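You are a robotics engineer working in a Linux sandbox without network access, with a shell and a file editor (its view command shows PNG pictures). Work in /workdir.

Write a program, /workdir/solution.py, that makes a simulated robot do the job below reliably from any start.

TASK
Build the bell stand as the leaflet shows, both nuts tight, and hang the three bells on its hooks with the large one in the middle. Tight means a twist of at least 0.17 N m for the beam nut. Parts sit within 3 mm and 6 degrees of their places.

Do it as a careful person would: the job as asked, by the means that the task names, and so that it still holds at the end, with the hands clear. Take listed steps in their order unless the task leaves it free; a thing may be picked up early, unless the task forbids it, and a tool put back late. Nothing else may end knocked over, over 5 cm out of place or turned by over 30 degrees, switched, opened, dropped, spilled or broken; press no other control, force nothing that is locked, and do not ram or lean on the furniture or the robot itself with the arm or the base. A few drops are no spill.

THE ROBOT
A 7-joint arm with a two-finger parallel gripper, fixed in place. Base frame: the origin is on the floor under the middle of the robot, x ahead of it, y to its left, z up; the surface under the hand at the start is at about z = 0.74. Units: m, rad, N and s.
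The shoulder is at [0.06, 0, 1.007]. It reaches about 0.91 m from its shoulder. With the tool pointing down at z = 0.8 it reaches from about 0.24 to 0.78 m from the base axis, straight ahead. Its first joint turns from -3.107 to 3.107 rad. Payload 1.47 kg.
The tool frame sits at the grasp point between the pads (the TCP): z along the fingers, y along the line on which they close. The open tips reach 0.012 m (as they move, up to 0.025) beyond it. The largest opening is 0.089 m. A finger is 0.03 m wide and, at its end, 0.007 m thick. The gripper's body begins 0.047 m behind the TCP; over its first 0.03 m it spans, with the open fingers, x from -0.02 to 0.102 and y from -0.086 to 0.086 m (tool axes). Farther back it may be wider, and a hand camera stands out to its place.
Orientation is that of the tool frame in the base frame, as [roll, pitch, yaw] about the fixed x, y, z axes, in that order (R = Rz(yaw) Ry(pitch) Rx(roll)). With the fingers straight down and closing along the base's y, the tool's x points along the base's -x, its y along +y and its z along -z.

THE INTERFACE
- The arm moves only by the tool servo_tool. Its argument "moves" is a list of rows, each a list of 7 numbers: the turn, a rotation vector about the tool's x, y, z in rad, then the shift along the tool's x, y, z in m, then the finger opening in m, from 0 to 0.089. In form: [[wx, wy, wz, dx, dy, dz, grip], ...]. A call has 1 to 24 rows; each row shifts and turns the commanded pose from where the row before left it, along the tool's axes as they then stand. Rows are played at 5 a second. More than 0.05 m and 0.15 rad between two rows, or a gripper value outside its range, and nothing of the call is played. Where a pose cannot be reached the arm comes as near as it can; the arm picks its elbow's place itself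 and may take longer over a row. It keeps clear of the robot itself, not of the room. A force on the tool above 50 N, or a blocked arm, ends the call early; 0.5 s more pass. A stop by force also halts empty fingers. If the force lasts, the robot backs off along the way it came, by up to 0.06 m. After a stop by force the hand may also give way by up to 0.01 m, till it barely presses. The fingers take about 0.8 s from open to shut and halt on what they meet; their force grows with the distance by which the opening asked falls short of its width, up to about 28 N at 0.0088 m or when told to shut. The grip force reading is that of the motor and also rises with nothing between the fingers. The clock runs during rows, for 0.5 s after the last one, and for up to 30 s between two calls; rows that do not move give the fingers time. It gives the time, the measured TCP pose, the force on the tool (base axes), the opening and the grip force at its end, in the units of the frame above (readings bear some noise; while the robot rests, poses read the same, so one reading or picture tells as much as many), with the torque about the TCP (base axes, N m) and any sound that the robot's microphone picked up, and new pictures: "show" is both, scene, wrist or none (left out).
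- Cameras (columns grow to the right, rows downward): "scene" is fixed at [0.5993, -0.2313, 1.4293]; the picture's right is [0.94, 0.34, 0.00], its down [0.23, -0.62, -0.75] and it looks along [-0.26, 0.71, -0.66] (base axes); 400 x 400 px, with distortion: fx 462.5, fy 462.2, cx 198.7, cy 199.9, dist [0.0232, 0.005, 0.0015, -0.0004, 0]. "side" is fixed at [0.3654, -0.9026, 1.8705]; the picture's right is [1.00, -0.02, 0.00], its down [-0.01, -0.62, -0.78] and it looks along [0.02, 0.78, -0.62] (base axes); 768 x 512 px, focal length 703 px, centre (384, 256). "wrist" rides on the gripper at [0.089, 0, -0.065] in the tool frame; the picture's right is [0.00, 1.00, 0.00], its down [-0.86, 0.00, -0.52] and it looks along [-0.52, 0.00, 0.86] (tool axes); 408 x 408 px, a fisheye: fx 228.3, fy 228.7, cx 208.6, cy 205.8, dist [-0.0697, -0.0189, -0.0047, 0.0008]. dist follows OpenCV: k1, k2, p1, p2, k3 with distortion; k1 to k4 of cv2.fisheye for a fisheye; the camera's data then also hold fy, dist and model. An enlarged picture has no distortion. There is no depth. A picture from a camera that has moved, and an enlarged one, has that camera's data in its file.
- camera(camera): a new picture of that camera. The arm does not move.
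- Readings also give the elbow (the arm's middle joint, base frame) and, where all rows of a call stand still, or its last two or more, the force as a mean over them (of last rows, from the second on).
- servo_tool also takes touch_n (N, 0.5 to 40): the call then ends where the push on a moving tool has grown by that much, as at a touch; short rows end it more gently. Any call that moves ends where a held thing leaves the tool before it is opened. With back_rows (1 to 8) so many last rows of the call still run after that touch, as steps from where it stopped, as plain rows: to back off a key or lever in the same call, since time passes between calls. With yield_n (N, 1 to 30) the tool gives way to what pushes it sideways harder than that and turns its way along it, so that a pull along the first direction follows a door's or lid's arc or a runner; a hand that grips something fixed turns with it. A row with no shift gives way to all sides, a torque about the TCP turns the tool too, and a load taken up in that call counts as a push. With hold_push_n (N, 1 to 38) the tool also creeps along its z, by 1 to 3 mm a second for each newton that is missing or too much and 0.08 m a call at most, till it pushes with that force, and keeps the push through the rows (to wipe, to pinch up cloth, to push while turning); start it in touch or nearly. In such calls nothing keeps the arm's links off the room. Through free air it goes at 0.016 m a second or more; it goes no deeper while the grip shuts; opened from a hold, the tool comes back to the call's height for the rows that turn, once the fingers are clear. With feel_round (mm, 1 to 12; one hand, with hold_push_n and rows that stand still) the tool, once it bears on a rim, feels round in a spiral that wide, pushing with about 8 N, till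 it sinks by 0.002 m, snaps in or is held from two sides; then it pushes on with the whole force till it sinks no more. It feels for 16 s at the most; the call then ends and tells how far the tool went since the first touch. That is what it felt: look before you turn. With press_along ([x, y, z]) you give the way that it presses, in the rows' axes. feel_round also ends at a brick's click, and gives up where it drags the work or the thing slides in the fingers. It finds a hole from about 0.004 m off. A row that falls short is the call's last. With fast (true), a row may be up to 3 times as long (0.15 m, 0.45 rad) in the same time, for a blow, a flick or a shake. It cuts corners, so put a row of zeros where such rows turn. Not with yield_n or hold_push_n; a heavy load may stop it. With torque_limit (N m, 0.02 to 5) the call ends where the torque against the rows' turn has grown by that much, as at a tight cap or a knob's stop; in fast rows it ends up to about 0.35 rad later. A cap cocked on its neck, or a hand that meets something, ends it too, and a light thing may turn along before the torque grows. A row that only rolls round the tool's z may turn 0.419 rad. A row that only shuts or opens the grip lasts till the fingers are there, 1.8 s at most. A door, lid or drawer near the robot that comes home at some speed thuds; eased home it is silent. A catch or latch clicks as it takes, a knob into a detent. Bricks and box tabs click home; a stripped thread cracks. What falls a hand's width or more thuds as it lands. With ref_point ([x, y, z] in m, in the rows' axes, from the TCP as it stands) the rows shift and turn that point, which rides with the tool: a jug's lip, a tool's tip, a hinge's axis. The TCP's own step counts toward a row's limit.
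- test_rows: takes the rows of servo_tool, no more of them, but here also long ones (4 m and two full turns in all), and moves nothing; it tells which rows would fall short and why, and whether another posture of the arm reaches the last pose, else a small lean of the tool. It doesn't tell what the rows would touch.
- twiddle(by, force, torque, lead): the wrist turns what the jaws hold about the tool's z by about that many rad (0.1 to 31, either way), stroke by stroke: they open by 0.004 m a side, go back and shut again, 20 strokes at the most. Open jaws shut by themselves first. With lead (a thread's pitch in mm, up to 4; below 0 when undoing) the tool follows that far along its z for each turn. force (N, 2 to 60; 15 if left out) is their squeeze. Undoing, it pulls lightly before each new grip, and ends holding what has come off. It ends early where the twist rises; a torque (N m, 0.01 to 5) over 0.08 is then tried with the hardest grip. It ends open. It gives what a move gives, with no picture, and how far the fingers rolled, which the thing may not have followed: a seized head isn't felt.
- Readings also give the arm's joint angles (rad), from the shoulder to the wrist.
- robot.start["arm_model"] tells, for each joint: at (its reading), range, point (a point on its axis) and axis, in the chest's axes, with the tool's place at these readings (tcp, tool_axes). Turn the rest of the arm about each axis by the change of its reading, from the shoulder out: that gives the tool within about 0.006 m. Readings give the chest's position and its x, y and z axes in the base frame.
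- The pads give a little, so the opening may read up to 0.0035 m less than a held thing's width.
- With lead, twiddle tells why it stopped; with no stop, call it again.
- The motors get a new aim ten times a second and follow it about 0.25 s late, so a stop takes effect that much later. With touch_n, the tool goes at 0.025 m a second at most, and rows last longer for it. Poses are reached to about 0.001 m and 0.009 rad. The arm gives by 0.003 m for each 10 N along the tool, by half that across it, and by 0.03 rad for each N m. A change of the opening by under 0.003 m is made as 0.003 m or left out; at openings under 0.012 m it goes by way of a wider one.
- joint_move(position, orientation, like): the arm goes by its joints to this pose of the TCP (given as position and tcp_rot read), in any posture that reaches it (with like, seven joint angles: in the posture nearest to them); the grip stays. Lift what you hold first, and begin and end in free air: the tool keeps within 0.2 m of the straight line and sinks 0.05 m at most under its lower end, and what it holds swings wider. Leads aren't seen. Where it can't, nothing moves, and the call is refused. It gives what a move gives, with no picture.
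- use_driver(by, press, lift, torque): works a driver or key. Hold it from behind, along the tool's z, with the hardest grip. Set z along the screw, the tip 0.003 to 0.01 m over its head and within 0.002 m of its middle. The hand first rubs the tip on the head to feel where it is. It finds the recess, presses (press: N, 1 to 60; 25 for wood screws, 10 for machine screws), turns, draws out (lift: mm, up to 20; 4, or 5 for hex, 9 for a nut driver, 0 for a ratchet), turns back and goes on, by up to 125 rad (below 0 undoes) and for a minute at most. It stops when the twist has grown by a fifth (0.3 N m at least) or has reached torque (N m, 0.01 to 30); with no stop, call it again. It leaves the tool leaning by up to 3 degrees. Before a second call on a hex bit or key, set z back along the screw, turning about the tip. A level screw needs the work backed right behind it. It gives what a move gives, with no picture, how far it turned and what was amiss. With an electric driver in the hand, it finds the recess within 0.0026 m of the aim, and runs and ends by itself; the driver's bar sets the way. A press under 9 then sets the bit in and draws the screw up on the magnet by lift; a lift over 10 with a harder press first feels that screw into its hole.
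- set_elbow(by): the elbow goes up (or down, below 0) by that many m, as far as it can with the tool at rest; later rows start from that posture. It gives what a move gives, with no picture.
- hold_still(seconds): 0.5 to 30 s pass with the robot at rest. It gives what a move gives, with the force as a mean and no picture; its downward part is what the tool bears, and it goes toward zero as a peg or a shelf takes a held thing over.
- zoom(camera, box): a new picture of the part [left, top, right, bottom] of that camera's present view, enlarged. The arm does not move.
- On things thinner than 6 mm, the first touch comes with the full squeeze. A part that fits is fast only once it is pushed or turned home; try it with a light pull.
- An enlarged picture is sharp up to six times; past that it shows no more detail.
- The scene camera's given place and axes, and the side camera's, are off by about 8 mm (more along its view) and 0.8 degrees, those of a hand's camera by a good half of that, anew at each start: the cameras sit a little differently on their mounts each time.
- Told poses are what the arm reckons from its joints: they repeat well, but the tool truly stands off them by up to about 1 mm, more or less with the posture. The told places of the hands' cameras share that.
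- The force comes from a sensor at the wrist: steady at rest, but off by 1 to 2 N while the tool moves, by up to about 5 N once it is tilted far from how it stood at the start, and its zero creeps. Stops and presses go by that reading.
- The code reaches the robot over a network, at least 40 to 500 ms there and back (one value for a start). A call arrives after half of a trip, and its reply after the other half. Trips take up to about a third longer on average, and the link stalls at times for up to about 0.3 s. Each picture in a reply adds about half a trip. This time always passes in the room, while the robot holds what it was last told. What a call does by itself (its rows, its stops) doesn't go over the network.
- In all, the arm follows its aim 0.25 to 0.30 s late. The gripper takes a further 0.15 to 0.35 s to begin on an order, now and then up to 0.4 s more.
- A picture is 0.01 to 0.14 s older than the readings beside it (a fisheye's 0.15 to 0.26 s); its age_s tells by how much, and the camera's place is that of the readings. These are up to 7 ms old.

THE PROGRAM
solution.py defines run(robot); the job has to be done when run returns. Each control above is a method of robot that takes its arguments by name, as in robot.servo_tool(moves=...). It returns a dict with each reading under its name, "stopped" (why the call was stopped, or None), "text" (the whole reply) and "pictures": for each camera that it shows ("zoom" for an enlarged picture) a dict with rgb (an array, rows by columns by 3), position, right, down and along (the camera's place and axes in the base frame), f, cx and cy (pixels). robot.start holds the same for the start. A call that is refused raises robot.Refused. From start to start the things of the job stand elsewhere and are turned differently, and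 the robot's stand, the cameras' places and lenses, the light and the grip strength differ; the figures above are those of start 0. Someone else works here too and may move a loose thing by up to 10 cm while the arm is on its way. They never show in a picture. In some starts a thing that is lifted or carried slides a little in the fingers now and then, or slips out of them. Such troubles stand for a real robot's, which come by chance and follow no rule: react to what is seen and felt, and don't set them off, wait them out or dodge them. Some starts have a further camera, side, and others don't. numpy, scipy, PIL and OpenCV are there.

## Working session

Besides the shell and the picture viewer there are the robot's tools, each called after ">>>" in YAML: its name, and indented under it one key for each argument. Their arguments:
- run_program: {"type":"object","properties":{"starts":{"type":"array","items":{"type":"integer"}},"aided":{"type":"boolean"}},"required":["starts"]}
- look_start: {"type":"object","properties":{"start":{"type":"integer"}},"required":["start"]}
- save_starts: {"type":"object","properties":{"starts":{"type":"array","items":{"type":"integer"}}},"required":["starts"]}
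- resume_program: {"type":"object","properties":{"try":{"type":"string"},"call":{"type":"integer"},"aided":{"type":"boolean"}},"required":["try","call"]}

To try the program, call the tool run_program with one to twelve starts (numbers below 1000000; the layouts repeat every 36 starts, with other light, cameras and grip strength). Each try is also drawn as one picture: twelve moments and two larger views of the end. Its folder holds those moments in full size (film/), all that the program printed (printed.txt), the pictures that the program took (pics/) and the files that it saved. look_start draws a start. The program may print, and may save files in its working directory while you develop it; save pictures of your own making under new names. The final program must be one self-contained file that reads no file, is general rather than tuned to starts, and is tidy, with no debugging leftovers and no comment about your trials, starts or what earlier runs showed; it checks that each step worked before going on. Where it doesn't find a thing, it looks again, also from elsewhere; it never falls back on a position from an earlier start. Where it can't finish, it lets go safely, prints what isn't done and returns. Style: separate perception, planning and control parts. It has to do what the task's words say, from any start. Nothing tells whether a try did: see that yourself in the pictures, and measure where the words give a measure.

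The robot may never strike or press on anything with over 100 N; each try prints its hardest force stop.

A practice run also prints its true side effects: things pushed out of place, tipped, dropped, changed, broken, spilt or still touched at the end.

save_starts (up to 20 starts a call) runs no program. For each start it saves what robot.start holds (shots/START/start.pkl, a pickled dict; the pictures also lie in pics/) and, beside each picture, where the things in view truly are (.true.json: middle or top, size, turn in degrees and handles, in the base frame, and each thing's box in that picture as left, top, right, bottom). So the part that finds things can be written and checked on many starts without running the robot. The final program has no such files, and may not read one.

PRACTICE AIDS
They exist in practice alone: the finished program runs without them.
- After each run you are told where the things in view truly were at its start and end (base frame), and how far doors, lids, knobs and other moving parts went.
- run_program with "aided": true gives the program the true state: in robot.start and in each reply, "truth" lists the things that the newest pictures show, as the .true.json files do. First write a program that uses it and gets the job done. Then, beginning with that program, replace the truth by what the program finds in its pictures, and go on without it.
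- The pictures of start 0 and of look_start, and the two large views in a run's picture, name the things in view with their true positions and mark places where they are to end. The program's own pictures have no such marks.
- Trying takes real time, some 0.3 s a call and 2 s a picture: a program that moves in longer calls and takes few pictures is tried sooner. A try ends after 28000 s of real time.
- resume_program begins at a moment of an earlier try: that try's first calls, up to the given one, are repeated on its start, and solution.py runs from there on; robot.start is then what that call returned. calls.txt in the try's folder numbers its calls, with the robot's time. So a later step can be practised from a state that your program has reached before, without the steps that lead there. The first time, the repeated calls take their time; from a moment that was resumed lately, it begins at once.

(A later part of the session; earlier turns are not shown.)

```bash
cd /workdir; sed -n 1,340p src/40_planning.py
```

```text
# ======================================================================================
# Planning
# ======================================================================================

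Grasp = namedtuple("Grasp", "grip width opening cost drag")  # grip: the part in the tool frame
Move = namedtuple("Move", "grasp goal seat cost")  # with no seat, the goal is on the table
Nudge = namedtuple("Nudge", "tool way pressing")  # where the shut fingers start, and how they go on

BACK_OFF = shift(-0.07 * Z)  # from a grasp to where the hand comes in from and leaves to
LIFT = shift(0.02 * Z)
TRAVEL_ROOM = 15 * MM
CAMERA = np.array([0.089, 0, -0.065])
SAFE_TIP = {"pillar": 0, "beam": 36, "nut": 12, "small bell": 24, "large bell": 24}  # degrees; it rights itself
NUT_OPENING = 39 * MM
NUT_GRIP = shift((fingertip(25 * MM) + 2.5 * MM) * Z) @ spin(np.pi * Y)  # upright, on the tool's axis


class Arm:
    """The arm's kinematics. Postures are planned with the elbow up, well within the limits."""

    LOW = np.array([-2.4, -0.85, -0.1, 0.6, -2.4, -1.2, -2.85])
    HIGH = np.array([1.9, 1.7, 0.1, 3.08, 2.4, 2.5, 2.85])
    EASY_LOW = np.array([-2.0, -0.3, -0.1, 0.95, -1.6, -0.8, -2.1])
    EASY_HIGH = np.array([1.7, 1.4, 0.1, 2.6, 1.6, 2.1, 2.1])

    def __init__(self, start):
        model = start["arm_model"]
        chest = frame(np.array(start["chest axes"]).T, start["chest position"])
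        self.rest, self.points = np.array(model["at"]), apply(chest, model["point"])
        self.axes = np.array([unit(chest[:3, :3] @ axis) for axis in model["axis"]])
        axes = Rotation.from_matrix(np.array(model["tool_axes"]).T).as_matrix()
        self.tool = chest @ frame(axes, model["tcp"])
        self.shoulder = self.points[0]
        self.home = self.solve([hand_pose(self.shoulder + (0.42, 0, 0.12), 0)])[0][0]

    def forward(self, joints):
        """For each row of joint angles the tool's pose, and the joints' points and axes."""
        moved = np.tile(np.eye(4), (len(joints), 1, 1))
        step, points, axes = moved.copy(), [], []
        for point, axis, angles in zip(self.points, self.axes, (joints - self.rest).T):
            points.append(moved[:, :3, :3] @ point + moved[:, :3, 3])
            axes.append(moved[:, :3, :3] @ axis)
            step[:, :3, :3] = Rotation.from_rotvec(np.outer(angles, axis)).as_matrix()
            step[:, :3, 3] = point - step[:, :3, :3] @ point
            moved = moved @ step
        return moved @ self.tool, np.stack(points, 1), np.stack(axes, 1)

    def solve(self, tools):
        """For each tool pose a posture and its strain, which is infinite where there is none."""
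        tools = np.asarray(tools).reshape(-1, 4, 4)
        wrists = tools[:, :3, 3] - 0.22 * tools[:, :3, 2] - self.shoulder
        joints = np.tile([0, 0.1, 0, 1.7, 0, 1.1, 0], (len(tools), 1))
        joints[:, 0] = np.arctan2(wrists[:, 1], wrists[:, 0])
        joints[:, 6] = wrap(joints[:, 0] - np.arctan2(tools[:, 1, 0] + tools[:, 0, 1],
                                                      tools[:, 0, 0] - tools[:, 1, 1]))
        strain = np.full(len(tools), np.inf)
        active = np.flatnonzero(np.linalg.norm(wrists, axis=1) < 0.76)
        for _ in range(22):
            if not len(active):
                break
            now, points, axes = self.forward(joints[active])
            turn = Rotation.from_matrix(tools[active, :3, :3] @ now[:, :3, :3].swapaxes(1, 2))
            miss = np.hstack([tools[active, :3, 3] - now[:, :3, 3], 0.3 * turn.as_rotvec()])
            slopes = np.dstack([np.cross(axes, now[:, None, :3, 3] - points), 0.3 * axes])
            slopes[:, 2] = 0
            normal = slopes.swapaxes(1, 2) @ slopes + 1e-4 * np.eye(6)
            step = (slopes @ np.linalg.solve(normal, miss[..., None]))[..., 0]
            joints[active] += step / np.maximum(np.abs(step).max(1, keepdims=True) / 0.4, 1)
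            done = np.linalg.norm(miss, axis=1) < 0.2 * MM
            if done.any():
                strain[active[done]] = 1e-3 / np.linalg.eigvalsh(normal[done])[:, 0]
            active = active[~done]
        joints[:, 6] = wrap(joints[:, 6])
        within = ((joints > self.LOW) & (joints < self.HIGH)).all(1) & (strain < 3)
        strain += 3 * np.maximum(self.EASY_LOW - joints, joints - self.EASY_HIGH).clip(0).sum(1)
        return joints, np.where(within, strain, np.inf)

    def home_near(self, joints):
        """A posture high over the table, on the bearing and with about the roll of another."""
        return np.array([joints[0], *self.home[1:6], np.clip(joints[6], -2.4, 2.4)])

    def links(self, joints):
        """Centres and radii of spheres round the forearm and the wrist."""
        tools, points, _ = self.forward(joints)
        elbow, wrist, flange = points[:, 3], points[:, 5], points[:, 6]
        centres = [elbow + share * (wrist - elbow) for share in (0.2, 0.4, 0.6, 0.8, 1)]
        centres += [flange + depth * tools[:, :3, 2] for depth in (-0.09, -0.05, -0.01)]
        return np.stack(centres, 1), np.array([0.08, 0.075, 0.07, 0.075, 0.08, 0.058, 0.052, 0.046])


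def in_steps(postures):
    """The postures after the first, with more between them where a joint has far to go."""
    longest = np.array([1.2, 1, 1, 1, 1.6, 1.6, 2.4])
    return [posture for a, b in zip(postures, postures[1:])
            for posture in np.linspace(a, b, int((np.abs(b - a) / longest).max()) + 2)[1:]]


def box_gap(points, boxes):
    """The least distance between points and boxes, up to 5 cm."""
    points = points[((points > boxes.min((0, 1)) - 0.05) & (points < boxes.max((0, 1)) + 0.05)).all(1)]
    outside = np.maximum(boxes[:, 0] - points[:, None], points[:, None] - boxes[:, 1]).clip(0)
    return np.sqrt((outside ** 2).sum(2).min(initial=0.05 ** 2))


def table_room(tools, opening, table):
    """For each tool pose, the room to spare between the hand and the table."""
    heights = tools[:, 2, :3] @ hand_points(opening)[:128].T + tools[:, 2, 3:] - table
    return np.minimum(heights[:, :16].min(1) - 1 * MM, heights[:, 96:].min(1) - 5 * MM)


MAP_CELL, MAP_HALF = 5 * MM, 220
MAP = np.moveaxis(np.mgrid[-MAP_HALF:MAP_HALF + 1, -MAP_HALF:MAP_HALF + 1, :1][..., 0], 0, -1) * MAP_CELL


def map_cells(points):
    """The indices of points in a map of the table."""
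    cells = np.round(points[..., :2] / MAP_CELL).astype(int).clip(-MAP_HALF, MAP_HALF) + MAP_HALF
    return cells[..., 0], cells[..., 1]


class Room:
    """How much room the robot and its load have, beyond the least gap that each thing needs."""

    def __init__(self, scene, arm, without=None):
        self.arm, self.table, self.leaflet = arm, scene.table, leaflet_solid(scene.leaflet)
        self.leaflet_pose, self.wall, self.ground = scene.leaflet, inverse(scene.wall)[0], scene.ground
        self.stand, self.loose = (
            cKDTree(np.vstack([part.points for part in group if part is not without] + [-Z]))
            for group in (scene.stand(), scene.loose()))

    def heights(self):
        """A map of how high things stand over the table."""
        local = apply(inverse(self.leaflet_pose), MAP)
        under = (np.abs(local[..., 1]) < LEAFLET_WIDTH / 2) & (local[..., 0] < LEAFLET_DEPTH)
        heights = under * np.clip(local[..., 0] / LEAFLET_LEAN, 0, 1) * LEAFLET_HEIGHT
        points = np.vstack([self.stand.data, self.loose.data])
        np.maximum.at(heights, map_cells(points), points[:, 2] - self.table)
        return np.where(MAP @ self.wall[:3] + self.wall[3] > 0, 1.0, heights)

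    def inland(self):
        """A map of how far the table is known to reach round each point."""
        return 0.02 - self.ground.distance(MAP + self.table * Z)

    def free_map(self):
        free = (self.inland > 0) & (self.heights < 1 * MM)
        inside, outside = (cv2.distanceTransform(np.uint8(mask), cv2.DIST_L2, 5) for mask in (free, ~free))
        return (inside - outside) * MAP_CELL

    def free_round(self, points):
        """How far the bare table reaches round each point; below 0, how far off it is."""
        return self.free_map[map_cells(points)]

    def fixtures(self, points, radii=0.0):
        to_wall = -(points @ self.wall[:3] + self.wall[3])
        return (np.minimum(self.leaflet.distance(points), to_wall) - radii).min() - 6 * MM

    def for_load(self, points, seating=False):
        trees = [self.loose] if seating else [self.loose, self.stand]
        gap = min(tree.query(points, distance_upper_bound=0.05)[0].min() for tree in trees)
        return min(gap - 4 * MM, self.fixtures(points))

    def along(self, tools, joints, opening, load=None, seating=False, least=0.0):
        """The least room at some tool poses. The load is points in the tool frame."""
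        room = table_room(tools, opening, self.table).min()
        if room < least:
            return room
        room, boxes = 0.03, hand_boxes(opening)
        spheres, radii = self.arm.links(joints)
        for tool, centres in zip(tools, spheres):
            room = min(room, self.fixtures(apply(tool, hand_points(opening))),
                       self.fixtures(centres, radii), (centres[:, 2] - radii).min() - self.table)
            for tree, gap in ((self.stand, 1 * MM), (self.loose, 3 * MM)):
                room = min(room, box_gap(apply(inverse(tool), tree.data), boxes) - gap,
                           (tree.query(centres, distance_upper_bound=0.12)[0] - radii).min() - gap)
            if load is not None:
                room = min(room, self.for_load(apply(tool, load), seating))
            if room < least:
                break
        return room

    def through(self, stops, opening, load=None, seating=False):
        """The least room on straight ways through some tool poses; below 0 if out of reach."""
        tools = np.array(list(straight_way(stops, 15 * MM, 0.12)))
        joints, strain = self.arm.solve(tools)
        if not np.isfinite(strain).all() or np.abs(np.diff(joints, axis=0)).max(initial=0) > 0.5:
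            return -1.0
        return self.along(tools, joints, opening, load, seating)


def pad_on(point, bearing, lean, width, depth, aside=0.0):
    """The tool with a point between its pads, so deep behind their tips and aside along x."""
    return hand_pose(point, bearing, lean) @ shift([-aside, 0, depth - fingertip(width)])


def standing_grasps(part):
    """(tool, width, cost, drag) for a part that stands on its foot."""
    kind, yaw = part.kind, azimuth(part.pose[:3, 0])
    all_round, both_ways = np.arange(0, 360, 15) * DEG, (yaw, yaw + np.pi)
    if kind == "pillar":
        head = apply(part.pose, 0.101 * Z)
        for bearing, lean in itertools.product(all_round, np.array([0, 15, 30, 45]) * DEG):
            yield pad_on(head, bearing, lean, 19 * MM, 25 * MM), 19 * MM, 2 * lean, False
    elif kind == "nut":
        for bearing in all_round:
            yield hand_pose(part.pose[:3, 3], bearing) @ shift(-NUT_GRIP[:3, 3]), 25 * MM, 0, False
        for bearing, lean in itertools.product(all_round, np.array([25, 45]) * DEG):
            tool = hand_pose(part.pose[:3, 3], bearing, lean)
            yield rest_tips(tool, 25 * MM, part.bottom), 25 * MM, 2, False
    elif kind in BELLS:
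        ring, depth = apply(part.pose, RING_HEIGHT[kind] * Z), (14 if kind == BELLS[0] else 10) * MM
        for bearing, lean in itertools.product(both_ways, np.array([-20, -10, 10, 20, 35]) * DEG):
            tool = pad_on(ring, bearing + np.pi / 2, lean, 26 * MM, depth, 2 * MM * np.sign(lean))
            yield tool, 26 * MM, 2 * abs(lean), False
    elif kind == "beam":
        for bearing, lean in itertools.product(both_ways, np.array([0, 15, 30, 45, 55]) * DEG):
            tool = rest_tips(hand_pose(part.pose[:3, 3], bearing, lean), 4 * MM, part.pose[2, 3] + 10.5 * MM)
            yield tool, 4 * MM, 3 * lean, False
            for x in (-85 * MM, 85 * MM):
                tool = hand_pose(apply(part.pose, x * X), bearing, lean)
                yield rest_tips(tool, 18 * MM, part.bottom), 18 * MM, 1 + lean, True
            for x in (-HOOK_SPACING, 0, HOOK_SPACING):
                tool = hand_pose(apply(part.pose, [x, -35 * MM, 0]), bearing + np.pi / 2, lean)
                yield rest_tips(tool, 5 * MM, part.bottom), 5 * MM, 2 + lean + 10 * abs(x), True


def rest_tips(tool, width, floor):
    """Shift a tool so that its pads are over where its TCP was, their tips just above a floor."""
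    tips = np.array([(x, 0, fingertip(width)) for x in (-15 * MM, 15 * MM)]) @ tool[:3, :3].T
    low = tips[tips[:, 2].argmin()]
    anchor = tips.mean(0) + min(1, 2.5 * np.hypot(*tool[:2, 2])) * (low - tips.mean(0))
    return shift([-anchor[0], -anchor[1], floor + 1.5 * MM - tool[2, 3] - low[2]]) @ tool


def between_pads(points, tool, width, rim=0.0):
    """The tool's y of those points that the pads would close on, leaving out a rim of the pads."""
    x, y, z = apply(inverse(tool), points).T
    return y[(np.abs(x) < 15 * MM - rim) & (np.abs(y) < OPEN / 2) & (z < fingertip(width) - rim)]


WAISTS = {"pillar": [(0, 45, 21), (0, 68, 19), (0, 22, 21), (0, 95, 19)],  # y, z and width
          "beam": [(-22, 3, 5)], "nut": [(0, 11, 25)],
          "small bell": [(0, 18, 29)], "large bell": [(0, 22, 38)]}


def lying_grasps(part):
    """(tool, width, cost, drag) for a part on its side: across a waist or a hook, or end to end."""
    axis, points = part.pose[:3, 2], part.points
    toward_foot = azimuth(-axis)
    for rank, (y, z, width) in enumerate(np.array(WAISTS[part.kind]) * MM):
        waist, tip = apply(part.pose, [0, y, z]), fingertip(width)
        floor = max(part.bottom, waist[2] - width / 2 - 3 * MM)
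        for way, lean in itertools.product((0, np.pi), np.array([-30, -15, 0, 15, 30, 45, 60]) * DEG):
            tool = rest_tips(hand_pose(waist, toward_foot + way, lean), width, floor)
            corners = apply(inverse(part.pose) @ tool, [(x * MM, 0, tip) for x in (-15, 15)])
            if tool[:3, 2] @ axis < -0.1 and part.kind != "beam":  # keep the fingertips off its foot
                tool = shift(max(2 * MM - corners[:, 2].min(), 0) * unit(axis * (1, 1, 0))) @ tool
            for along in np.outer([0, 3, 6, 9], MM * unit(axis * (1, 1, 0))):  # and off its flare
                moved = shift(along) @ tool
                if (apply(inverse(moved), [waist, waist + 5.5 * MM * axis])[:, 2].min() < tip - 2 * MM
                        and np.ptp(between_pads(points, moved, width, -1 * MM)) < width + 4 * MM):
                    yield moved, width + 2 * MM * along.any(), 1.5 * rank + abs(lean), False
                    break
    if part.kind == "nut":
        for way, skew, lean in itertools.product((-90, 90), (0, -20, 20), (0, 20, 35, 50)):
            tool = hand_pose(part.centre, toward_foot + (way + skew) * DEG, lean * DEG)
            yield rest_tips(tool, 34 * MM, part.bottom), 34 * MM, 2 + (lean + 4 * abs(skew)) * DEG, True


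def rough_grasps(part):
    """(tool, width, cost, drag) round the middle of a part from any side, to get it into the open."""
    points, leans = part.points, np.array([-32, -18, 0, 20, 40, 55, 68]) * DEG
    middle = apply(part.pose, part.shape.points.mean(0))
    for bearing, lean, rise in itertools.product(np.arange(0, 360, 15) * DEG, leans, (0, 12 * MM)):
        tool = hand_pose(middle + 4 * MM * np.sin(lean) * heading(bearing), bearing, lean)
        lowered = rest_tips(tool, 0.03, part.bottom + rise)
        whole, inner = (between_pads(points, lowered, 0.03, rim) for rim in (0, 3 * MM))
        if len(inner) and np.ptp(inner) > (width := np.ptp(whole)) - 2 * MM and width < 0.07:
            tool = rest_tips(tool @ shift((whole.min() + width / 2) * Y), width, part.bottom + rise)
            yield from ((tool, width, 60 * width + abs(lean) + drag, drag) for drag in (False, True))


def pushes(part, way):
    """Nudges with a fingertip behind a part, the hand upright, leaning or on its side."""
    points, ahead, boxes = part.points[::3], unit(way), hand_boxes(0.0)
    middle, tips = points.mean(0), box_corners(boxes[[0, 5]]).reshape(-1, 3)
    tips = tips[tips[:, 2] > fingertip(0) - 1 * MM]
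    attitudes = [spin(lean * DEG * Y) for lean in (0, -30, 30, 60)]
    attitudes += [spin(lean * DEG * Y) @ spin(roll * DEG * Z) for lean in (35, 55) for roll in (90, -90)]
    for turn, attitude, rise in itertools.product(range(0, 360, 30), attitudes, (0, 12 * MM)):
        tool = hand_pose(middle, azimuth(way) + turn * DEG) @ attitude
        corners = apply(tool, tips)
        lowest = corners[corners[:, 2] < corners[:, 2].min() + 1 * MM].mean(0)
        tool = shift([*(middle - lowest)[:2], part.bottom + rise + 3 * MM - lowest[2]]) @ tool
        swept = apply(inverse(tool), points + np.arange(60, 0, -3)[:, None, None] * MM * ahead)
        gaps = np.maximum(boxes[[0, 5], 0].min(0) - swept, swept - boxes[[1, 6], 1].max(0)).max(2).min(1)
        behind = 60 * MM - 3 * MM * np.argmax(gaps < 3 * MM) + 3 * MM
        tool = shift(-behind * ahead) @ tool
        if gaps.min() < -2 * MM and box_gap(apply(inverse(tool), points), boxes) > 2 * MM:
            yield Nudge(tool, way + 3 * MM * ahead, False)


def rolls(part, way):
    """Nudges that roll a lying part under the fingertips, which it crosses at half their speed."""
    distance, axis = np.linalg.norm(way), part.pose[:3, 2]
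    if part.upright or distance > 0.021 or abs(axis @ way) > 0.1 * distance:
        return
    for along, turn in itertools.product(np.array([0, -0.3, 0.3]) * part.shape.radius, (0, np.pi)):
        tool = hand_pose(part.centre + along * axis - (distance - 11 * MM) * unit(way), azimuth(way) + turn)
        under = np.abs(apply(inverse(tool), part.points)[:, :2]) < (15 * MM, 7 * MM)
        tool[2, 3] = part.points[under.all(1), 2].max(initial=0) + fingertip(0)
        yield Nudge(tool, 2 * way, True)


class Planner:
    """Finds the moves that bring a part to its seat, and ways for the arm between them."""

    def __init__(self, scene, arm):
        self.scene, self.arm = scene, arm
        self.attempt = None  # the tool pose that is being tried
        self.shunned = deque(maxlen=8)  # the latest of those that led nowhere
        self.random = np.random.default_rng(0)

    def shun_attempt(self):
        if self.attempt is not None:
            self.shunned.append(self.attempt)
        self.attempt = None

    def solve(self, tools):
        """Postures and costs for tool poses. One failure makes a pose dearer, two rule it out."""
        postures, strains = self.arm.solve(tools)
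        failures = [sum(near(shunned, tool, 0.02, 20 * DEG) for shunned in self.shunned) for tool in tools]
        return postures, strains + np.take([0, 1.5, np.inf], np.array(failures, int), mode="clip")

    def next_move(self, parts, seats, joints):
        """The part to take next and the first move of its shortest route to a seat, or None."""
        for count in (1, 2, 3):
            found = []
```

```bash
cd /workdir; sed -n 340,670p src/40_planning.py; cat tools/build.py
```

```text
            found = []
            for part in parts:
                room = Room(self.scene, self.arm, part)
                grasps = self.grasps(part, joints)
                fitting = [seat for seat in seats if seat.kind == part.kind]
                move = self.route(part, grasps, fitting, count, room)
                if move:
                    found.append((part, move))
            if found:
                return min(found, key=lambda entry: entry[1].cost)
        for part in parts:
            grasps = self.grasps(part, joints) + self.grasps(part, joints, rough_grasps)
            if move := self.route(part, grasps, [], 3, Room(self.scene, self.arm, part)):
                return part, move
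        return None

    def onward(self, grasp, seats, direct):
        """The best move for the held part as it lies in the hand; if not direct, to the table."""
        part, room = self.scene.held, Room(self.scene, self.arm)
        for count, ahead in [(1, seats)] * direct + [(2, seats), (3, seats), (2, []), (3, [])]:
            move = self.route(part, [grasp], ahead, count, room)
            if move:
                return move
        raise Trouble(f"no place was found for the {part.kind}")

    def grasps(self, part, joints=None, family=None):
        """The grasps on a part that are in reach, the easiest first."""
        options = list((family or (standing_grasps if part.upright else lying_grasps))(part))
        postures, strains = self.solve([option[0] for option in options])
        if joints is not None:
            strains += 0.4 * np.abs(postures - joints).max(1)
        grasps = [Grasp(inverse(tool) @ part.pose, width, round(width + 14 * MM, 3), cost + strain, drag)
                  for (tool, width, cost, drag), strain in zip(options, strains) if strain < np.inf]
        return sorted(grasps, key=lambda grasp: grasp.cost)

    def route(self, part, grasps, seats, count, room, wanted=4):
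        """The first move of a route of so many moves to one of the seats, or None."""
        moves, looks_ahead = [], 60 if wanted > 1 else 6
        for grasp in grasps:
            if len(moves) == wanted or looks_ahead <= 0 or any(move.cost < grasp.cost for move in moves):
                break
            if count == 1:
                options = self.seat_moves(part, grasp, seats, room)
                if not options:
                    continue
            elif (rest := self.rest_for(part, grasp, count == 2, not seats)) is None:
                continue
            spare = 0.03 if part is self.scene.held else self.pick_room(part, grasp, room)
            if spare < 0:
                continue
            for move in (options if count == 1 else self.table_moves(part, grasp, rest, room))[:30]:
                least = min(spare, self.place_room(part, move, room))
                if least < 0:
                    continue
                cost = move.cost + 1.5 * max(1 - least / (12 * MM), 0)
                if count > 1 and seats:
                    there, looks_ahead = Part(part.kind, self.at_rest(move.goal)), looks_ahead - 1
                    later = self.route(there, self.grasps(there), seats, count - 1, room, 1)
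                    if later is None and looks_ahead > 0:
                        continue
                    if later is None:
                        break
                    cost += later.cost
                moves.append(move._replace(cost=cost))
                break
        return min(moves, key=lambda move: move.cost, default=None)

    def at_rest(self, pose):
        """Where a part settles that is let go on the table."""
        if pose[2, 2] < np.cos(40 * DEG):
            return pose
        return frame(tipped(pose, 0)[:3, :3], [*pose[:2, 3], self.scene.table])

    def ranked(self, grasp, goals, seats, costs):
        """Moves to those goals that are in reach, the cheapest first."""
        costs = grasp.cost + np.array(costs) + self.solve(np.array(goals) @ inverse(grasp.grip))[1]
        return [Move(grasp, goals[k], seats[k], costs[k]) for k in np.argsort(costs) if costs[k] < np.inf]

    def seat_moves(self, part, grasp, seats, room):
        """Moves to the seats, in each way that the part fits them."""
        coaxial = (grasp.grip[2, 2] < -np.cos(4 * DEG) and np.linalg.norm(grasp.grip[:2, 3]) < 3 * MM
                   and grasp.width > 23 * MM)
        from_above, by_crest = grasp.grip[2, 2] < -np.cos(52 * DEG), abs(grasp.grip[1, 1]) > 0.9
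        suits = {"nut": coaxial, "pillar": from_above, "beam": by_crest}.get(part.kind, True)
        if grasp.drag or not suits or not seats:
            return []
        turns = np.arange(0, 360, 15 if part.kind in ("pillar", "nut") else 180) * DEG
        options = [(self.scene.seat_pose(seat) @ spin(turn * Z), seat) for seat in seats for turn in turns]
        goals, seats = zip(*options)
        costs = [self.hook_cost(goal, room) if part.kind == "beam" else 0.0 for goal in goals]
        return self.ranked(grasp, goals, seats, costs)

    def hook_cost(self, beam, room):
        """How hard it will be to get at the hooks of a beam that is put on this way round."""
        stops = [hand_pose(apply(beam, ring + x * X), azimuth(beam[:3, 1]) + way, lean)
                 for x in (-HOOK_SPACING, HOOK_SPACING) for way, lean in ((0, 0.2), (np.pi, -0.2))
                 for ring in RING_PATH[[0, -1]]]
        strains = self.arm.solve(stops)[1]
        cramped = [room.fixtures(apply(stop, hand_points(0.04))) < 0.02 for stop in stops]
        worst = (strains + 3 * np.array(cramped)).reshape(2, 2, 2).max(2).min(1).max()
        return 2 * min(worst, 10) + 0.5 * (beam[:3, 1] @ self.scene.leaflet[:3, 0] < 0)

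    def rest_for(self, part, grasp, stand_up, anyhow):
        """The pose over the origin in which a grasp can set a part down, or None.

        If that has to be done anyhow, it may stay askew or be let go a little above the table.
        """
        if grasp.drag:
            tips = [part.tip] if part.upright or not stand_up else []
        elif stand_up or part.upright:
            tips = np.arange(0, SAFE_TIP[part.kind] + 1, 12) * DEG
        else:
            tips = [part.shape.tips[1]] + [part.tip] * anyhow
        for tip in tips:
            rest = Part(part.kind, tipped(part.pose, tip))
            pose = shift([*-rest.centre[:2], self.scene.table - rest.bottom]) @ rest.pose
            lack = -table_room((pose @ inverse(grasp.grip))[None], grasp.opening, self.scene.table)[0]
            if lack < 0.03 * anyhow:
                return shift(max(lack + 0.1 * MM, 0) * Z) @ pose
        return None

    def table_moves(self, part, grasp, rest, room):
        """Moves that set a part down on the bare table: for each turn, to a few spots."""
        steps = np.arange(-14, 15) * 0.025
        spots = part.centre * (1, 1, 0) + np.array(list(itertools.product(steps, steps, [0])))
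        spots = spots[room.free_round(spots) > 0.02]
        reach = np.linalg.norm((spots - self.arm.shoulder)[:, :2], axis=1)
        spot_costs = (np.linalg.norm((spots - part.centre)[:, :2], axis=1) * (8 if grasp.drag else 3)
                      + 15 * np.maximum(np.abs(reach - 0.53) - 0.11, 0))
        rested = Part(part.kind, rest)
        askew = min(abs(rested.tip - tip) for tip in part.shape.tips[:2])
        rest_cost = (askew > 2 * DEG) * (1 + 2 * askew) + 100 * (rested.bottom - self.scene.table)
        goals, costs = [], []
        for turn in (np.arange(-60, 61, 15) if grasp.drag else np.arange(-180, 180, 30)) * DEG:
            turned = spin(turn * Z) @ rest
            free = room.free_round(spots[:, None] + apply(turned, part.shape.points[::12])).min(1)
            total = np.where(free > 0.014, spot_costs + 2.5 * np.maximum(1 - free / 0.07, 0), np.inf)
            for _ in range(4):
                if total.min(initial=np.inf) < np.inf:
                    best = total.argmin()
                    goals.append(shift(spots[best]) @ turned)
                    costs.append(total[best] + rest_cost + 0.15 * abs(turn))
                    total += 1.5 * (np.linalg.norm(spots - spots[best], axis=1) < 0.1)
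                    total[best] = np.inf
        return self.ranked(grasp, goals, [None] * len(goals), costs) if goals else []

    def pick_room(self, part, grasp, room):
        """The least room while the hand comes in to a grasp and lifts the part."""
        if box_gap(apply(grasp.grip, part.shape.points), hand_boxes(grasp.opening)) < 1 * MM:
            return -1.0
        tool = part.pose @ inverse(grasp.grip)
        return room.through([tool @ BACK_OFF, tool] + ([] if grasp.drag else [LIFT @ tool]), grasp.opening)

    def way_to_goal(self, part, move):
        """The tool's poses on the last stretch of a move."""
        tool = move.goal @ inverse(move.grasp.grip)
        if move.grasp.drag:
            start = shift(1 * MM * Z) @ part.pose @ inverse(move.grasp.grip)
            return [start, shift((start[2, 3] - tool[2, 3]) * Z) @ tool, tool]
        if move.seat:
            return [shift(offset) @ tool for offset in self.scene.way_in(move.seat)]
        return [LIFT @ tool, tool]

    def place_room(self, part, move, room):
        """The least room while the part goes to its goal and the hand leaves it."""
        grasp, stops = move.grasp, self.way_to_goal(part, move)
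        load = apply(grasp.grip, part.shape.points[::3])
        width, least = round(grasp.width, 3), np.inf
        if grasp.drag:  # the part may touch something where it starts
            share = min(0.03 / (np.linalg.norm(stops[1][:3, 3] - stops[0][:3, 3]) + 1e-6), 1)
            start, stops[0] = stops[0], blend(*stops[:2], share)
            least = room.through([start, stops[0]], width)
        least = min(least, room.through(stops, width, load, move.seat is not None))
        if least >= 0:
            least = min(least, room.through([stops[-1], stops[-1] @ BACK_OFF], grasp.opening))
        return least

    def nudge(self, part):
        """How the shut fingers can bring a part further into the open, or None."""
        room, options = Room(self.scene, self.arm, part), []
        points = part.points[::3] + 5 * MM * Z
        least, before = min(room.for_load(points), 0) - 1 * MM, room.free_round(points).mean()
        for way in map(heading, azimuth(part.pose[:3, 2]) + np.arange(0, 360, 30) * DEG):
            for distance in np.arange(1, 10) * 10 * MM:
                if room.for_load(points + distance * way) < least:
                    break
                gain = min(room.free_round(points + distance * way).mean(), 0.08) - before
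                options += [(gain - 0.1 * distance, distance * way)] * bool(gain > 2 * MM)
        for _, way in sorted(options, key=lambda option: -option[0]):
            nudges = [*pushes(part, way), *rolls(part, way)]
            ends = [shift(share * nudge.way) @ nudge.tool for share in (0, 1) for nudge in nudges]
            postures, strains = self.solve(ends) if nudges else ([], np.zeros(0))
            costs = strains.reshape(2, -1).sum(0)
            for k in np.argsort(costs)[:np.isfinite(costs).sum()]:
                stops = np.array(ends[k::len(nudges)])
                if (room.along(stops, postures[k::len(nudges)], 0.0) > 0
                        and room.through([stops[0] @ BACK_OFF, *stops], 0.0) > 0):
                    return nudges[k]
        return None

    def nut_grasp(self, nut, joints):
        """The tool's pose round a nut that is on its rod."""
        room = Room(self.scene, self.arm, nut)
        for grasp in self.grasps(nut, joints):
            if grasp.grip[2, 2] < -np.cos(2 * DEG) and self.pick_room(nut, grasp, room) > -2 * MM:
                return nut.pose @ inverse(grasp.grip)
        raise Trouble(f"the {nut.seat.name} is out of reach")

    def viewpoints(self, point, distance, joints):
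        """Poses high over the table from which the camera looks at a point, the nearest first."""
        scene, room = self.scene, Room(self.scene, self.arm)
        sight = spin(-22 * DEG * Y)[:3, 2]
        tools = np.array([hand_pose(point, bearing * DEG, lean * DEG) @ shift(-distance * sight - CAMERA)
                          for bearing in range(0, 360, 30) for lean in (-12, 5, 22, 40)])
        sights = tools[:, :3, :3] @ sight
        too_low = np.clip(0.15 - table_room(tools, OPEN, scene.table), 0, None)
        tools[:, :3, 3] += sights * (too_low / sights[:, 2])[:, None]
        postures, strains = self.arm.solve(tools)
        costs = strains + np.abs(postures - joints).max(1)
        return [tools[k] for k in np.argsort(costs) if costs[k] < np.inf
                and room.along(tools[[k]], postures[[k]], OPEN, self.load()) >= TRAVEL_ROOM
                and not room.leaflet.hides(apply(tools[k], CAMERA), point[None])[0]]

    def load(self):
        scene = self.scene
        return apply(scene.grip, scene.held.shape.points[::3]) if scene.held else None

    def low_way(self, start, goal, opening):
        """Tool poses that carry the load low over the table and well inside its edge, or None.

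        The hand has made its turn before the last third of the way, where it may have to rise.
        """
        scene, room, load = self.scene, Room(self.scene, self.arm), self.load()
        (first, last), strains = self.arm.solve([start, goal])
        if not np.isfinite(strains).all():
            return None
        shares = np.linspace(0, 1, 40)
        tools = self.arm.forward(first + np.outer(np.minimum(1.5 * shares, 1), last - first))[0]
        centre = apply(scene.grip, scene.held.shape.centre)
        tools[:, :3, 3] = -tools[:, :3, :3] @ centre
        cloud = np.array([apply(tool, np.vstack([load, hand_points(opening)])) for tool in tools])
        foot = cloud[:, :len(load), 2].min(1)
        wrists = tools[:, :3, 3] - 0.22 * tools[:, :3, 2] - self.arm.shoulder
        relief = cv2.dilate(1.07 * room.heights, cv2.getStructuringElement(cv2.MORPH_ELLIPSE, (7, 7)))
        a, b = apply(start, centre), apply(goal, centre)

        def course(vias):
            route = np.column_stack([np.interp(3 * shares, range(4), [a[k], *vias[:, k], b[k]])
                                     for k in range(3)])
            needs = (relief[map_cells(cloud + route[:, None])] - cloud[..., 2]).max(1)
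            route[:, 2] = scene.table + 12 * MM + maximum_filter1d(needs, 3)
            return np.vstack([a, route, b])

        def risk(vias):
            route = course(vias)
            steps, route = np.linalg.norm(np.diff(route, axis=0), axis=1) + 1 * MM, route[1:-1]
            fall = route[:, 2] + foot - scene.table
            edge = np.clip(1 - room.inland[map_cells(route)] / 0.1, 0, None)
            cramped = np.clip(1 - room.free_round(route) / 0.05, 0, None)
            beyond = np.clip(np.abs(np.linalg.norm(route + wrists, axis=1) - 0.49) - 0.19, 0, None)
            return (steps[1:] + steps[:-1]) @ (1 + fall / 0.02 * (1 + 2 * edge + cramped) + 200 * beyond)

        random, vias, options = np.random.default_rng(0), np.linspace(a, b, 4)[1:3], []
        for spread in (0.0, 0.12, 0.06, 0.03):
            tries = vias + spread * random.normal(size=(100 if spread else 1, 2, 3))
            vias = min([vias, *tries], key=risk)
            options.insert(0, vias)
        for vias in options:
            stops = [start]
            for point, tool in zip(course(vias)[1:-1], tools):
                if not near(stops[-1], shift(point) @ tool, 12 * MM, 0.07):
                    stops.append(shift(point) @ tool)
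            stops.append(goal)
            if min(room.through(stops[:2], opening), room.through(stops[1:], opening, load)) > -1 * MM:
                return stops[1:]
        return None

    def escapes(self, joints):
        """Chains of postures that lead from one up and away from the table."""
        tool = self.arm.forward(joints[None])[0][0]
        inward, raised = unit((self.arm.shoulder - tool[:3, 3]) * (1, 1, 0)), []
        for rise in (0.06, 0.12, 0.18):
            postures, strains = self.arm.solve([shift(rise * (Z + slope * inward)) @ tool
                                                for slope in (0, 0.4, 0.8, -0.4)])
            raised += list(postures[strains < np.inf][:1])
        home = self.arm.home_near(joints)
        chains = [[]] + [[posture] for posture in raised] + [[(joints + home) / 2], [home]]
        return chains + [[posture, home] for posture in raised[-1:]]

    def wriggle(self, joints, is_clear):
        """A chain of postures out of a tight place, by the highest of some random steps that is clear."""
        random, arm, chain = self.random, self.arm, [joints]
        while len(chain) < 8 and not is_clear([chain[-1], arm.home_near(joints)]):
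            steps = random.normal(size=(60, 7)) * random.uniform(0.03, 0.25, (60, 1)) * (arm.HIGH > 1)
            tries = np.clip(chain[-1] + steps, arm.LOW, arm.HIGH)
            tries = tries[np.argsort(-table_room(arm.forward(tries)[0], OPEN, self.scene.table))]
            chain.append(next((posture for posture in tries if is_clear([chain[-1], posture])), chain[-1]))
        return chain + [arm.home_near(joints)]

    def path(self, joints, tool, opening):
        """The postures through which joint moves take the tool clear to a pose."""
        postures, strains = self.arm.solve([tool])
        if strains[0] == np.inf:
            raise NoWay("a pose is out of reach")
        room, load, goal = Room(self.scene, self.arm), self.load(), postures[0]

        def room_at(postures, least=-1.0):
            tools = self.arm.forward(postures)[0]
            sinks = tools[:, 2, 3].min() < tools[[0, -1], 2, 3].min() - 0.03
            return -1.0 if sinks else room.along(tools, postures, opening, load, least=least)

        @functools.lru_cache(None)
        def room_between(a, b):
            count = int(np.abs(np.subtract(a, b)) @ (30, 35, 15, 25, 12, 12, 6)) + 2
            return room_at(np.linspace(a, b, count), min(most, 0))

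        def is_clear(stops, need=3 * MM):
            return all(room_between(tuple(a), tuple(b)) >= min(need, most) for a, b in zip(stops, stops[1:]))

        most = min(room_at(joints[None]), room_at(goal[None])) - 2 * MM
        options = sorted(([joints, *out, *back[::-1], goal]
                          for out, back in itertools.product(self.escapes(joints), self.escapes(goal))),
                         key=lambda stops: np.abs(np.diff(stops, axis=0)).sum() + len(stops))
        for need, stops in itertools.product([TRAVEL_ROOM, 8 * MM, 3 * MM], options):
            if is_clear(stops, need):
                return in_steps(stops)
        stops = self.wriggle(joints, is_clear) + self.wriggle(goal, is_clear)[::-1]
        if not is_clear(stops):
            raise NoWay("no clear path was found")
        return in_steps(stops)
import glob,sys,os
# build.py [dev] [resume=RUN:CALL] [stop=KIND] [exp=FILE]
a=dict((x.split('=')+[1])[:2] for x in sys.argv[1:])
s='\n\n'.join(open(f).read() for f in sorted(glob.glob('/workdir/src/[1-8]*.py')))
if a:
    r=a.get('resume'); s+=f"\nRESUME={(r.split(':')[0],int(r.split(':')[1])) if r else None}\nSTOP={a.get('stop')!r}\nEXPERIMENT=None\n"+open('/workdir/src/90_dev.py').read()
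    if 'exp' in a: s+=open(a['exp']).read()
compile(s,'solution.py','exec'); open('/workdir/solution.py','w').write(s); print(len(s.split('\n')),'lines')
```

```bash
cd /workdir; cp -r src tmp/src_ctx8; python3 tools/build.py dev; cat tools/calvar.py; cat tmp/t2.py
```

```text
2689 lines
exec(open('/workdir/tools/load.py').read())
import re,inspect
src=open('/workdir/src/30_perception.py').read(); csrc=src[src.index('def calibrate(camera'):src.index('def whiteness')]
VARS={'now':{}, 'f1':{'[0.003]':'[0.001]'}, 'f0':{'[0.003]':'[0.0002]'}, 'f1r':{'[0.003]':'[0.001]','[0.01] * 3':'[0.02] * 3'},'t0':{'[0.003]':'[0.001]','[2 * MM]':'[0.5 * MM]'},'f6':{'[0.003]':'[0.006]'}}
res={k:[] for k in VARS}
for d in sorted(sum((glob.glob('/workdir/runs/'+g) for g in sys.argv[1:]),[])):
    run=os.path.basename(d); L=open(d+'/log.txt').read().split('\n')
    c=int(re.match(r'\[(\d+)',next(l for l in L if 'calibrated' in l))[1])
    calls=[n for n in sorted(int(os.path.basename(f)[:4]) for f in glob.glob(d+'/dbg/[0-9]*.pkl')) if n<=c][-6:]
    tests=[(int(re.match(r'\[(\d+)',l)[1]),m[1]) for l in L if (m:=re.search(r'fit (nut|pillar|beam) held  .*tilt ([\d.]+) ERR',l)) and float(m[2])<2][:10]
    tv=[(at(run,n),k) for n,k in tests]; line=run[-11:]
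    for name,ch in VARS.items():
        s=csrc
        for a,b in ch.items(): assert a in s; s=s.replace(a,b)
        exec(s)
        loaded=[at(run,n) for n in calls]; start,_,sc,v0=loaded[0]; cam=v0.camera
        views=[x[3] for x in loaded]
        for v in views: v.camera=cam
        eyes=Eyes.__new__(Eyes); eyes.scene,eyes.camera=sc,cam; eyes.calibrate(views); errs=[]
        for (st,s_,sc2,v),k in tv:
            v.camera=cam; p=sc2.held; p.pose=v.tool@sc2.grip; sc2.table=sc.table
            pose,m=fit_pose([Scenery(v,sc2,sc2.besides(p))],p.shape,held_priors(p.pose,v.tool)[0],4*MM)
            cc=apply(pose,p.shape.centre); t=min((t['centre'] for t in v.truth),key=lambda t:np.linalg.norm(t-cc)); errs.append((cc-t)*1e3)
        e=np.array(errs); z=np.median(e[:,2])-(sc.table-.74)*1e3; xy=np.median(np.linalg.norm(e[:,:2],axis=1)); res[name].append((z,xy))
        line+=f' | {name} f{cam.error[6]*1e3:+.1f} z{z:+.1f}'
    print(line,flush=True)
for k,r in res.items(): r=np.array(r); print(k,'z mean %.2f sd %.2f xy %.2f'%(r[:,0].mean(),r[:,0].std(),r[:,1].mean()))
exec(open('/workdir/tools/load.py').read())
import re
for run in sys.argv[1:]:
    d='/workdir/runs/'+run; L=open(d+'/log.txt').read().split('\n')
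    c=int(re.match(r'\[(\d+)',next(l for l in L if 'calibrated' in l))[1])
    calls=[n for n in sorted(int(os.path.basename(f)[:4]) for f in glob.glob(d+'/dbg/[0-9]*.pkl')) if n<=c][-6:]
    loaded=[at(run,n) for n in calls]; start,_,sc,v0=loaded[0]; cam=v0.camera; views=[x[3] for x in loaded]
    for v in views: v.camera=cam; print('view bearing %.0f lean %.0f'%(azimuth(v.tool[:3,0])/DEG,np.degrees(np.arctan2(v.tool[2,0],-v.tool[2,2]))),v.pose[:3,3].round(2))
    eyes=Eyes.__new__(Eyes); eyes.scene,eyes.camera=sc,cam; b=sc.first('base')
    for k in range(4):
        eyes.calibrate(views); print((cam.error*1e3).round(1),round(sc.table,4),b.centre,azimuth(b.pose[:3,0])/DEG,b.tip/DEG,[np.round(support([match_edges(Scenery(v,sc,[]),b.shape,b.pose,3)])[0],2).item() for v in views])
    sheet([overlay(v,[b]) for v in views],3)
```

>>> run_program:
  starts: [25,9,14,16,18,8,15]
  aided: true

```text
start 25: the program ran to its end; ended at 1255 s after 457 calls; force stops 0; side effects: none; picture: runs/025_start25/film.png
truly, at the start (base frame, m): bell stand base middle [0.514, 0.325, 0.813], turned 97.0 degrees; hook beam middle [0.689, 0.446, 0.762], turned 121.0 degrees; brass pillar middle [0.462, 0.526, 0.792], turned -157.0 degrees; brass pillar middle [0.423, 0.283, 0.792], turned 86.0 degrees; small bell middle [0.513, 0.084, 0.77], turned 29.0 degrees; large bell middle [0.604, -0.17, 0.775], turned 10.0 degrees; small bell middle [0.501, -0.103, 0.77], turned -149.0 degrees; beam nut middle [0.445, 0.137, 0.752], turned 43.0 degrees; beam nut middle [0.594, 0.147, 0.752], turned 139.0 degrees
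truly, at the end (base frame, m): bell stand base middle [0.514, 0.325, 0.813], turned 97.0 degrees; hook beam middle [0.497, 0.324, 0.89], turned -83.0 degrees; brass pillar middle [0.503, 0.419, 0.816], turned -1.0 degrees; brass pillar middle [0.525, 0.231, 0.816], turned -57.0 degrees; small bell middle [0.48, 0.377, 0.847], turned -83.0 degrees; large bell middle [0.487, 0.322, 0.842], turned 97.0 degrees; small bell middle [0.494, 0.268, 0.847], turned -83.0 degrees; beam nut middle [0.502, 0.419, 0.894], turned -80.0 degrees; beam nut middle [0.525, 0.231, 0.894], turned -103.0 degrees
[213] ex nut 0.85 [-179, 88, 12] 92
The stand is built and the bells hang.

start 9: the program ran to its end; ended at 1069 s after 411 calls; force stops 0; side effects: none; picture: runs/025_start9/film.png
truly, at the start (base frame, m): bell stand base middle [0.434, 0.06, 0.813], turned 39.0 degrees; hook beam middle [0.628, 0.447, 0.762], turned 143.0 degrees; brass pillar middle [0.38, 0.425, 0.792], turned 66.0 degrees; brass pillar middle [0.507, 0.304, 0.792], turned -38.0 degrees; small bell middle [0.493, -0.176, 0.77], turned -38.0 degrees; large bell middle [0.512, -0.102, 0.775], turned -5.0 degrees; small bell middle [0.369, -0.22, 0.77], turned 32.0 degrees; beam nut middle [0.387, 0.336, 0.752], turned 28.0 degrees; beam nut middle [0.493, 0.238, 0.752], turned -21.0 degrees; bell stand leaflet middle [0.683, 0.034, 0.873], turned -89.0 degrees
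truly, at the end (base frame, m): bell stand base middle [0.434, 0.06, 0.813], turned 39.0 degrees; hook beam middle [0.444, 0.048, 0.89], turned 39.0 degrees; brass pillar middle [0.36, 0.001, 0.816], turned 105.0 degrees; brass pillar middle [0.508, 0.119, 0.816], turned -150.0 degrees; small bell middle [0.493, 0.075, 0.847], turned 39.0 degrees; large bell middle [0.449, 0.041, 0.842], turned 39.0 degrees; small bell middle [0.407, 0.006, 0.847], turned 38.0 degrees; beam nut middle [0.508, 0.12, 0.894], turned -66.0 degrees; beam nut middle [0.36, 0.001, 0.894], turned -176.0 degrees; bell stand leaflet middle [0.683, 0.034, 0.873], turned -89.0 degrees
truly, parts that move: light switch rocker turns from -7 (shut) to 7 (open) degrees: 7 at the start, 7 to 7 on the way, 7 at the end
[257] ex nut 0.97 [157, 102, 12] 93
The stand is built and the bells hang.

start 14: the program ran to its end; ended at 1151 s after 517 calls; force stops 0; side effects: none; picture: runs/025_start14/film.png
truly, at the start (base frame, m): bell stand base middle [0.376, 0.456, 0.813], turned -44.0 degrees; hook beam middle [0.2, 0.649, 0.762], turned -45.0 degrees; brass pillar middle [0.295, 0.634, 0.792], turned -52.0 degrees; brass pillar middle [-0.016, 0.629, 0.792], turned 21.0 degrees; small bell middle [0.319, 0.342, 0.77], turned 117.0 degrees; large bell middle [0.383, 0.287, 0.775], turned 164.0 degrees; small bell middle [0.473, 0.313, 0.77], turned 72.0 degrees; beam nut middle [0.176, 0.507, 0.752], turned -55.0 degrees; beam nut middle [0.025, 0.58, 0.752], turned -132.0 degrees; bell stand leaflet middle [0.554, 0.498, 0.873], turned -45.0 degrees
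truly, at the end (base frame, m): bell stand base middle [0.376, 0.457, 0.813], turned -44.0 degrees; hook beam middle [0.365, 0.445, 0.89], turned -44.0 degrees; brass pillar middle [0.307, 0.522, 0.816], turned -53.0 degrees; brass pillar middle [0.445, 0.391, 0.816], turned -98.0 degrees; small bell middle [0.319, 0.476, 0.847], turned 136.0 degrees; large bell middle [0.358, 0.438, 0.842], turned 137.0 degrees; small bell middle [0.398, 0.4, 0.847], turned -44.0 degrees; beam nut middle [0.307, 0.522, 0.894], turned 116.0 degrees; beam nut middle [0.444, 0.391, 0.894], turned -107.0 degrees; bell stand leaflet middle [0.554, 0.498, 0.873], turned -45.0 degrees
[149] ex beam 0.96 [240, 37, 22] 0
[265] the arm was blocked (arm near the robot's bo
[308] stopped in row 13: the held thing left the t
[341] ex nut 0.99 [170, 49, 11] 123
The stand is built and the bells hang.

start 16: the program ran to its end; ended at 1112 s after 391 calls; force stops 0; side effects: none; picture: runs/025_start16/film.png
truly, at the start (base frame, m): bell stand base middle [0.459, 0.272, 0.813], turned 87.0 degrees; hook beam middle [0.59, 0.568, 0.762], turned 99.0 degrees; brass pillar middle [0.373, 0.626, 0.792], turned -20.0 degrees; brass pillar middle [0.376, 0.428, 0.792], turned -130.0 degrees; small bell middle [0.458, 0.036, 0.77], turned 8.0 degrees; large bell middle [0.36, -0.004, 0.775], turned 86.0 degrees; small bell middle [0.328, 0.171, 0.77], turned 108.0 degrees; beam nut middle [0.6, 0.339, 0.752], turned -30.0 degrees; beam nut middle [0.294, 0.467, 0.752], turned -65.0 degrees; bell stand leaflet middle [0.635, 0.07, 0.873], turned -87.0 degrees
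truly, at the end (base frame, m): bell stand base middle [0.459, 0.272, 0.813], turned 87.0 degrees; hook beam middle [0.443, 0.273, 0.89], turned -93.0 degrees; brass pillar middle [0.463, 0.367, 0.816], turned -52.0 degrees; brass pillar middle [0.454, 0.177, 0.816], turned 121.0 degrees; small bell middle [0.434, 0.328, 0.847], turned -92.0 degrees; large bell middle [0.432, 0.273, 0.842], turned -92.0 degrees; small bell middle [0.428, 0.218, 0.847], turned 87.0 degrees; beam nut middle [0.464, 0.367, 0.894], turned 102.0 degrees; beam nut middle [0.455, 0.177, 0.894], turned 54.0 degrees; bell stand leaflet middle [0.635, 0.07, 0.873], turned -87.0 degrees
[297] the fingers missed the small bell.
The stand is built and the bells hang.

start 18: the program ran to its end; ended at 1099 s after 384 calls; force stops 0; side effects: none; picture: runs/025_start18/film.png
truly, at the start (base frame, m): bell stand base middle [0.37, 0.462, 0.813], turned -46.0 degrees; hook beam middle [0.23, 0.769, 0.762], turned 24.0 degrees; brass pillar middle [0.16, 0.555, 0.792], turned -99.0 degrees; brass pillar middle [0.286, 0.613, 0.792], turned 174.0 degrees; small bell middle [0.388, 0.319, 0.77], turned 116.0 degrees; large bell middle [0.466, 0.185, 0.775], turned -13.0 degrees; small bell middle [0.266, 0.414, 0.77], turned -84.0 degrees; beam nut middle [0.134, 0.516, 0.752], turned 136.0 degrees; beam nut middle [0.236, 0.569, 0.752], turned -172.0 degrees
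truly, at the end (base frame, m): bell stand base middle [0.37, 0.462, 0.813], turned -46.0 degrees; hook beam middle [0.357, 0.451, 0.89], turned -46.0 degrees; brass pillar middle [0.435, 0.393, 0.816], turned -161.0 degrees; brass pillar middle [0.304, 0.53, 0.816], turned 8.0 degrees; small bell middle [0.312, 0.484, 0.847], turned 134.0 degrees; large bell middle [0.35, 0.443, 0.842], turned -47.0 degrees; small bell middle [0.387, 0.404, 0.847], turned 133.0 degrees; beam nut middle [0.304, 0.53, 0.894], turned 113.0 degrees; beam nut middle [0.435, 0.393, 0.894], turned 100.0 degrees; bell stand leaflet middle [0.562, 0.516, 0.873], turned -39.0 degrees
The stand is built and the bells hang.

start 8: the program ran to its end; ended at 1067 s after 405 calls; force stops 0; side effects: none; picture: runs/025_start8/film.png
truly, at the start (base frame, m): bell stand base middle [0.482, 0.473, 0.813], turned -38.0 degrees; hook beam middle [0.128, 0.64, 0.762], turned -42.0 degrees; brass pillar middle [0.363, 0.663, 0.792], turned -154.0 degrees; brass pillar middle [0.151, 0.795, 0.792], turned -44.0 degrees; small bell middle [0.49, 0.32, 0.77], turned -54.0 degrees; large bell middle [0.544, 0.258, 0.775], turned 66.0 degrees; small bell middle [0.497, 0.184, 0.77], turned -106.0 degrees; beam nut middle [0.411, 0.417, 0.752], turned -165.0 degrees; beam nut middle [0.243, 0.536, 0.752], turned -158.0 degrees; bell stand leaflet middle [0.632, 0.568, 0.873], turned -44.0 degrees
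truly, at the end (base frame, m): bell stand base middle [0.482, 0.473, 0.813], turned -38.0 degrees; hook beam middle [0.473, 0.461, 0.89], turned -38.0 degrees; brass pillar middle [0.407, 0.531, 0.816], turned -162.0 degrees; brass pillar middle [0.558, 0.415, 0.816], turned -37.0 degrees; small bell middle [0.511, 0.419, 0.847], turned -38.0 degrees; large bell middle [0.467, 0.453, 0.842], turned 142.0 degrees; small bell middle [0.423, 0.486, 0.847], turned -38.0 degrees; beam nut middle [0.557, 0.415, 0.894], turned -85.0 degrees; beam nut middle [0.407, 0.531, 0.894], turned -27.0 degrees; bell stand leaflet middle [0.632, 0.568, 0.873], turned -44.0 degrees
[309] stopped in row 11: the held thing left the t
[342] ex small bell 0.88 [-35, 109, 30] 0
The stand is built and the bells hang.

start 15: the program ran to its end; ended at 1281 s after 441 calls; force stops 0; side effects: none; picture: runs/025_start15/film.png
truly, at the start (base frame, m): bell stand base middle [0.251, 0.391, 0.813], turned -171.0 degrees; hook beam middle [0.192, 0.792, 0.762], turned 124.0 degrees; brass pillar middle [0.02, 0.578, 0.792], turned -129.0 degrees; brass pillar middle [0.05, 0.465, 0.792], turned 42.0 degrees; small bell middle [0.16, 0.516, 0.77], turned -91.0 degrees; large bell middle [0.37, 0.266, 0.775], turned -114.0 degrees; small bell middle [0.436, 0.316, 0.77], turned 156.0 degrees; beam nut middle [0.201, 0.647, 0.752], turned -14.0 degrees; beam nut middle [0.083, 0.542, 0.752], turned -23.0 degrees; bell stand leaflet middle [0.454, 0.529, 0.873], turned -45.0 degrees
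truly, at the end (base frame, m): bell stand base middle [0.25, 0.392, 0.813], turned -170.0 degrees; hook beam middle [0.248, 0.408, 0.89], turned -170.0 degrees; brass pillar middle [0.344, 0.409, 0.816], turned -106.0 degrees; brass pillar middle [0.156, 0.375, 0.816], turned -35.0 degrees; small bell middle [0.192, 0.409, 0.847], turned 10.0 degrees; large bell middle [0.246, 0.419, 0.842], turned 14.0 degrees; small bell middle [0.3, 0.429, 0.847], turned 10.0 degrees; beam nut middle [0.344, 0.409, 0.894], turned -108.0 degrees; beam nut middle [0.157, 0.375, 0.894], turned 90.0 degrees
truly, parts that move: light switch rocker turns from -7 (shut) to 7 (open) degrees: 7 at the start, 7 to 7 on the way, 7 at the end
[178] ex nut 0.99 [-138, 176, 12] 92
[190] stopped in row 24: the held thing left the t
[221] ex nut 0.92 [-127, 207, 17] 0
The stand is built and the bells hang.
```

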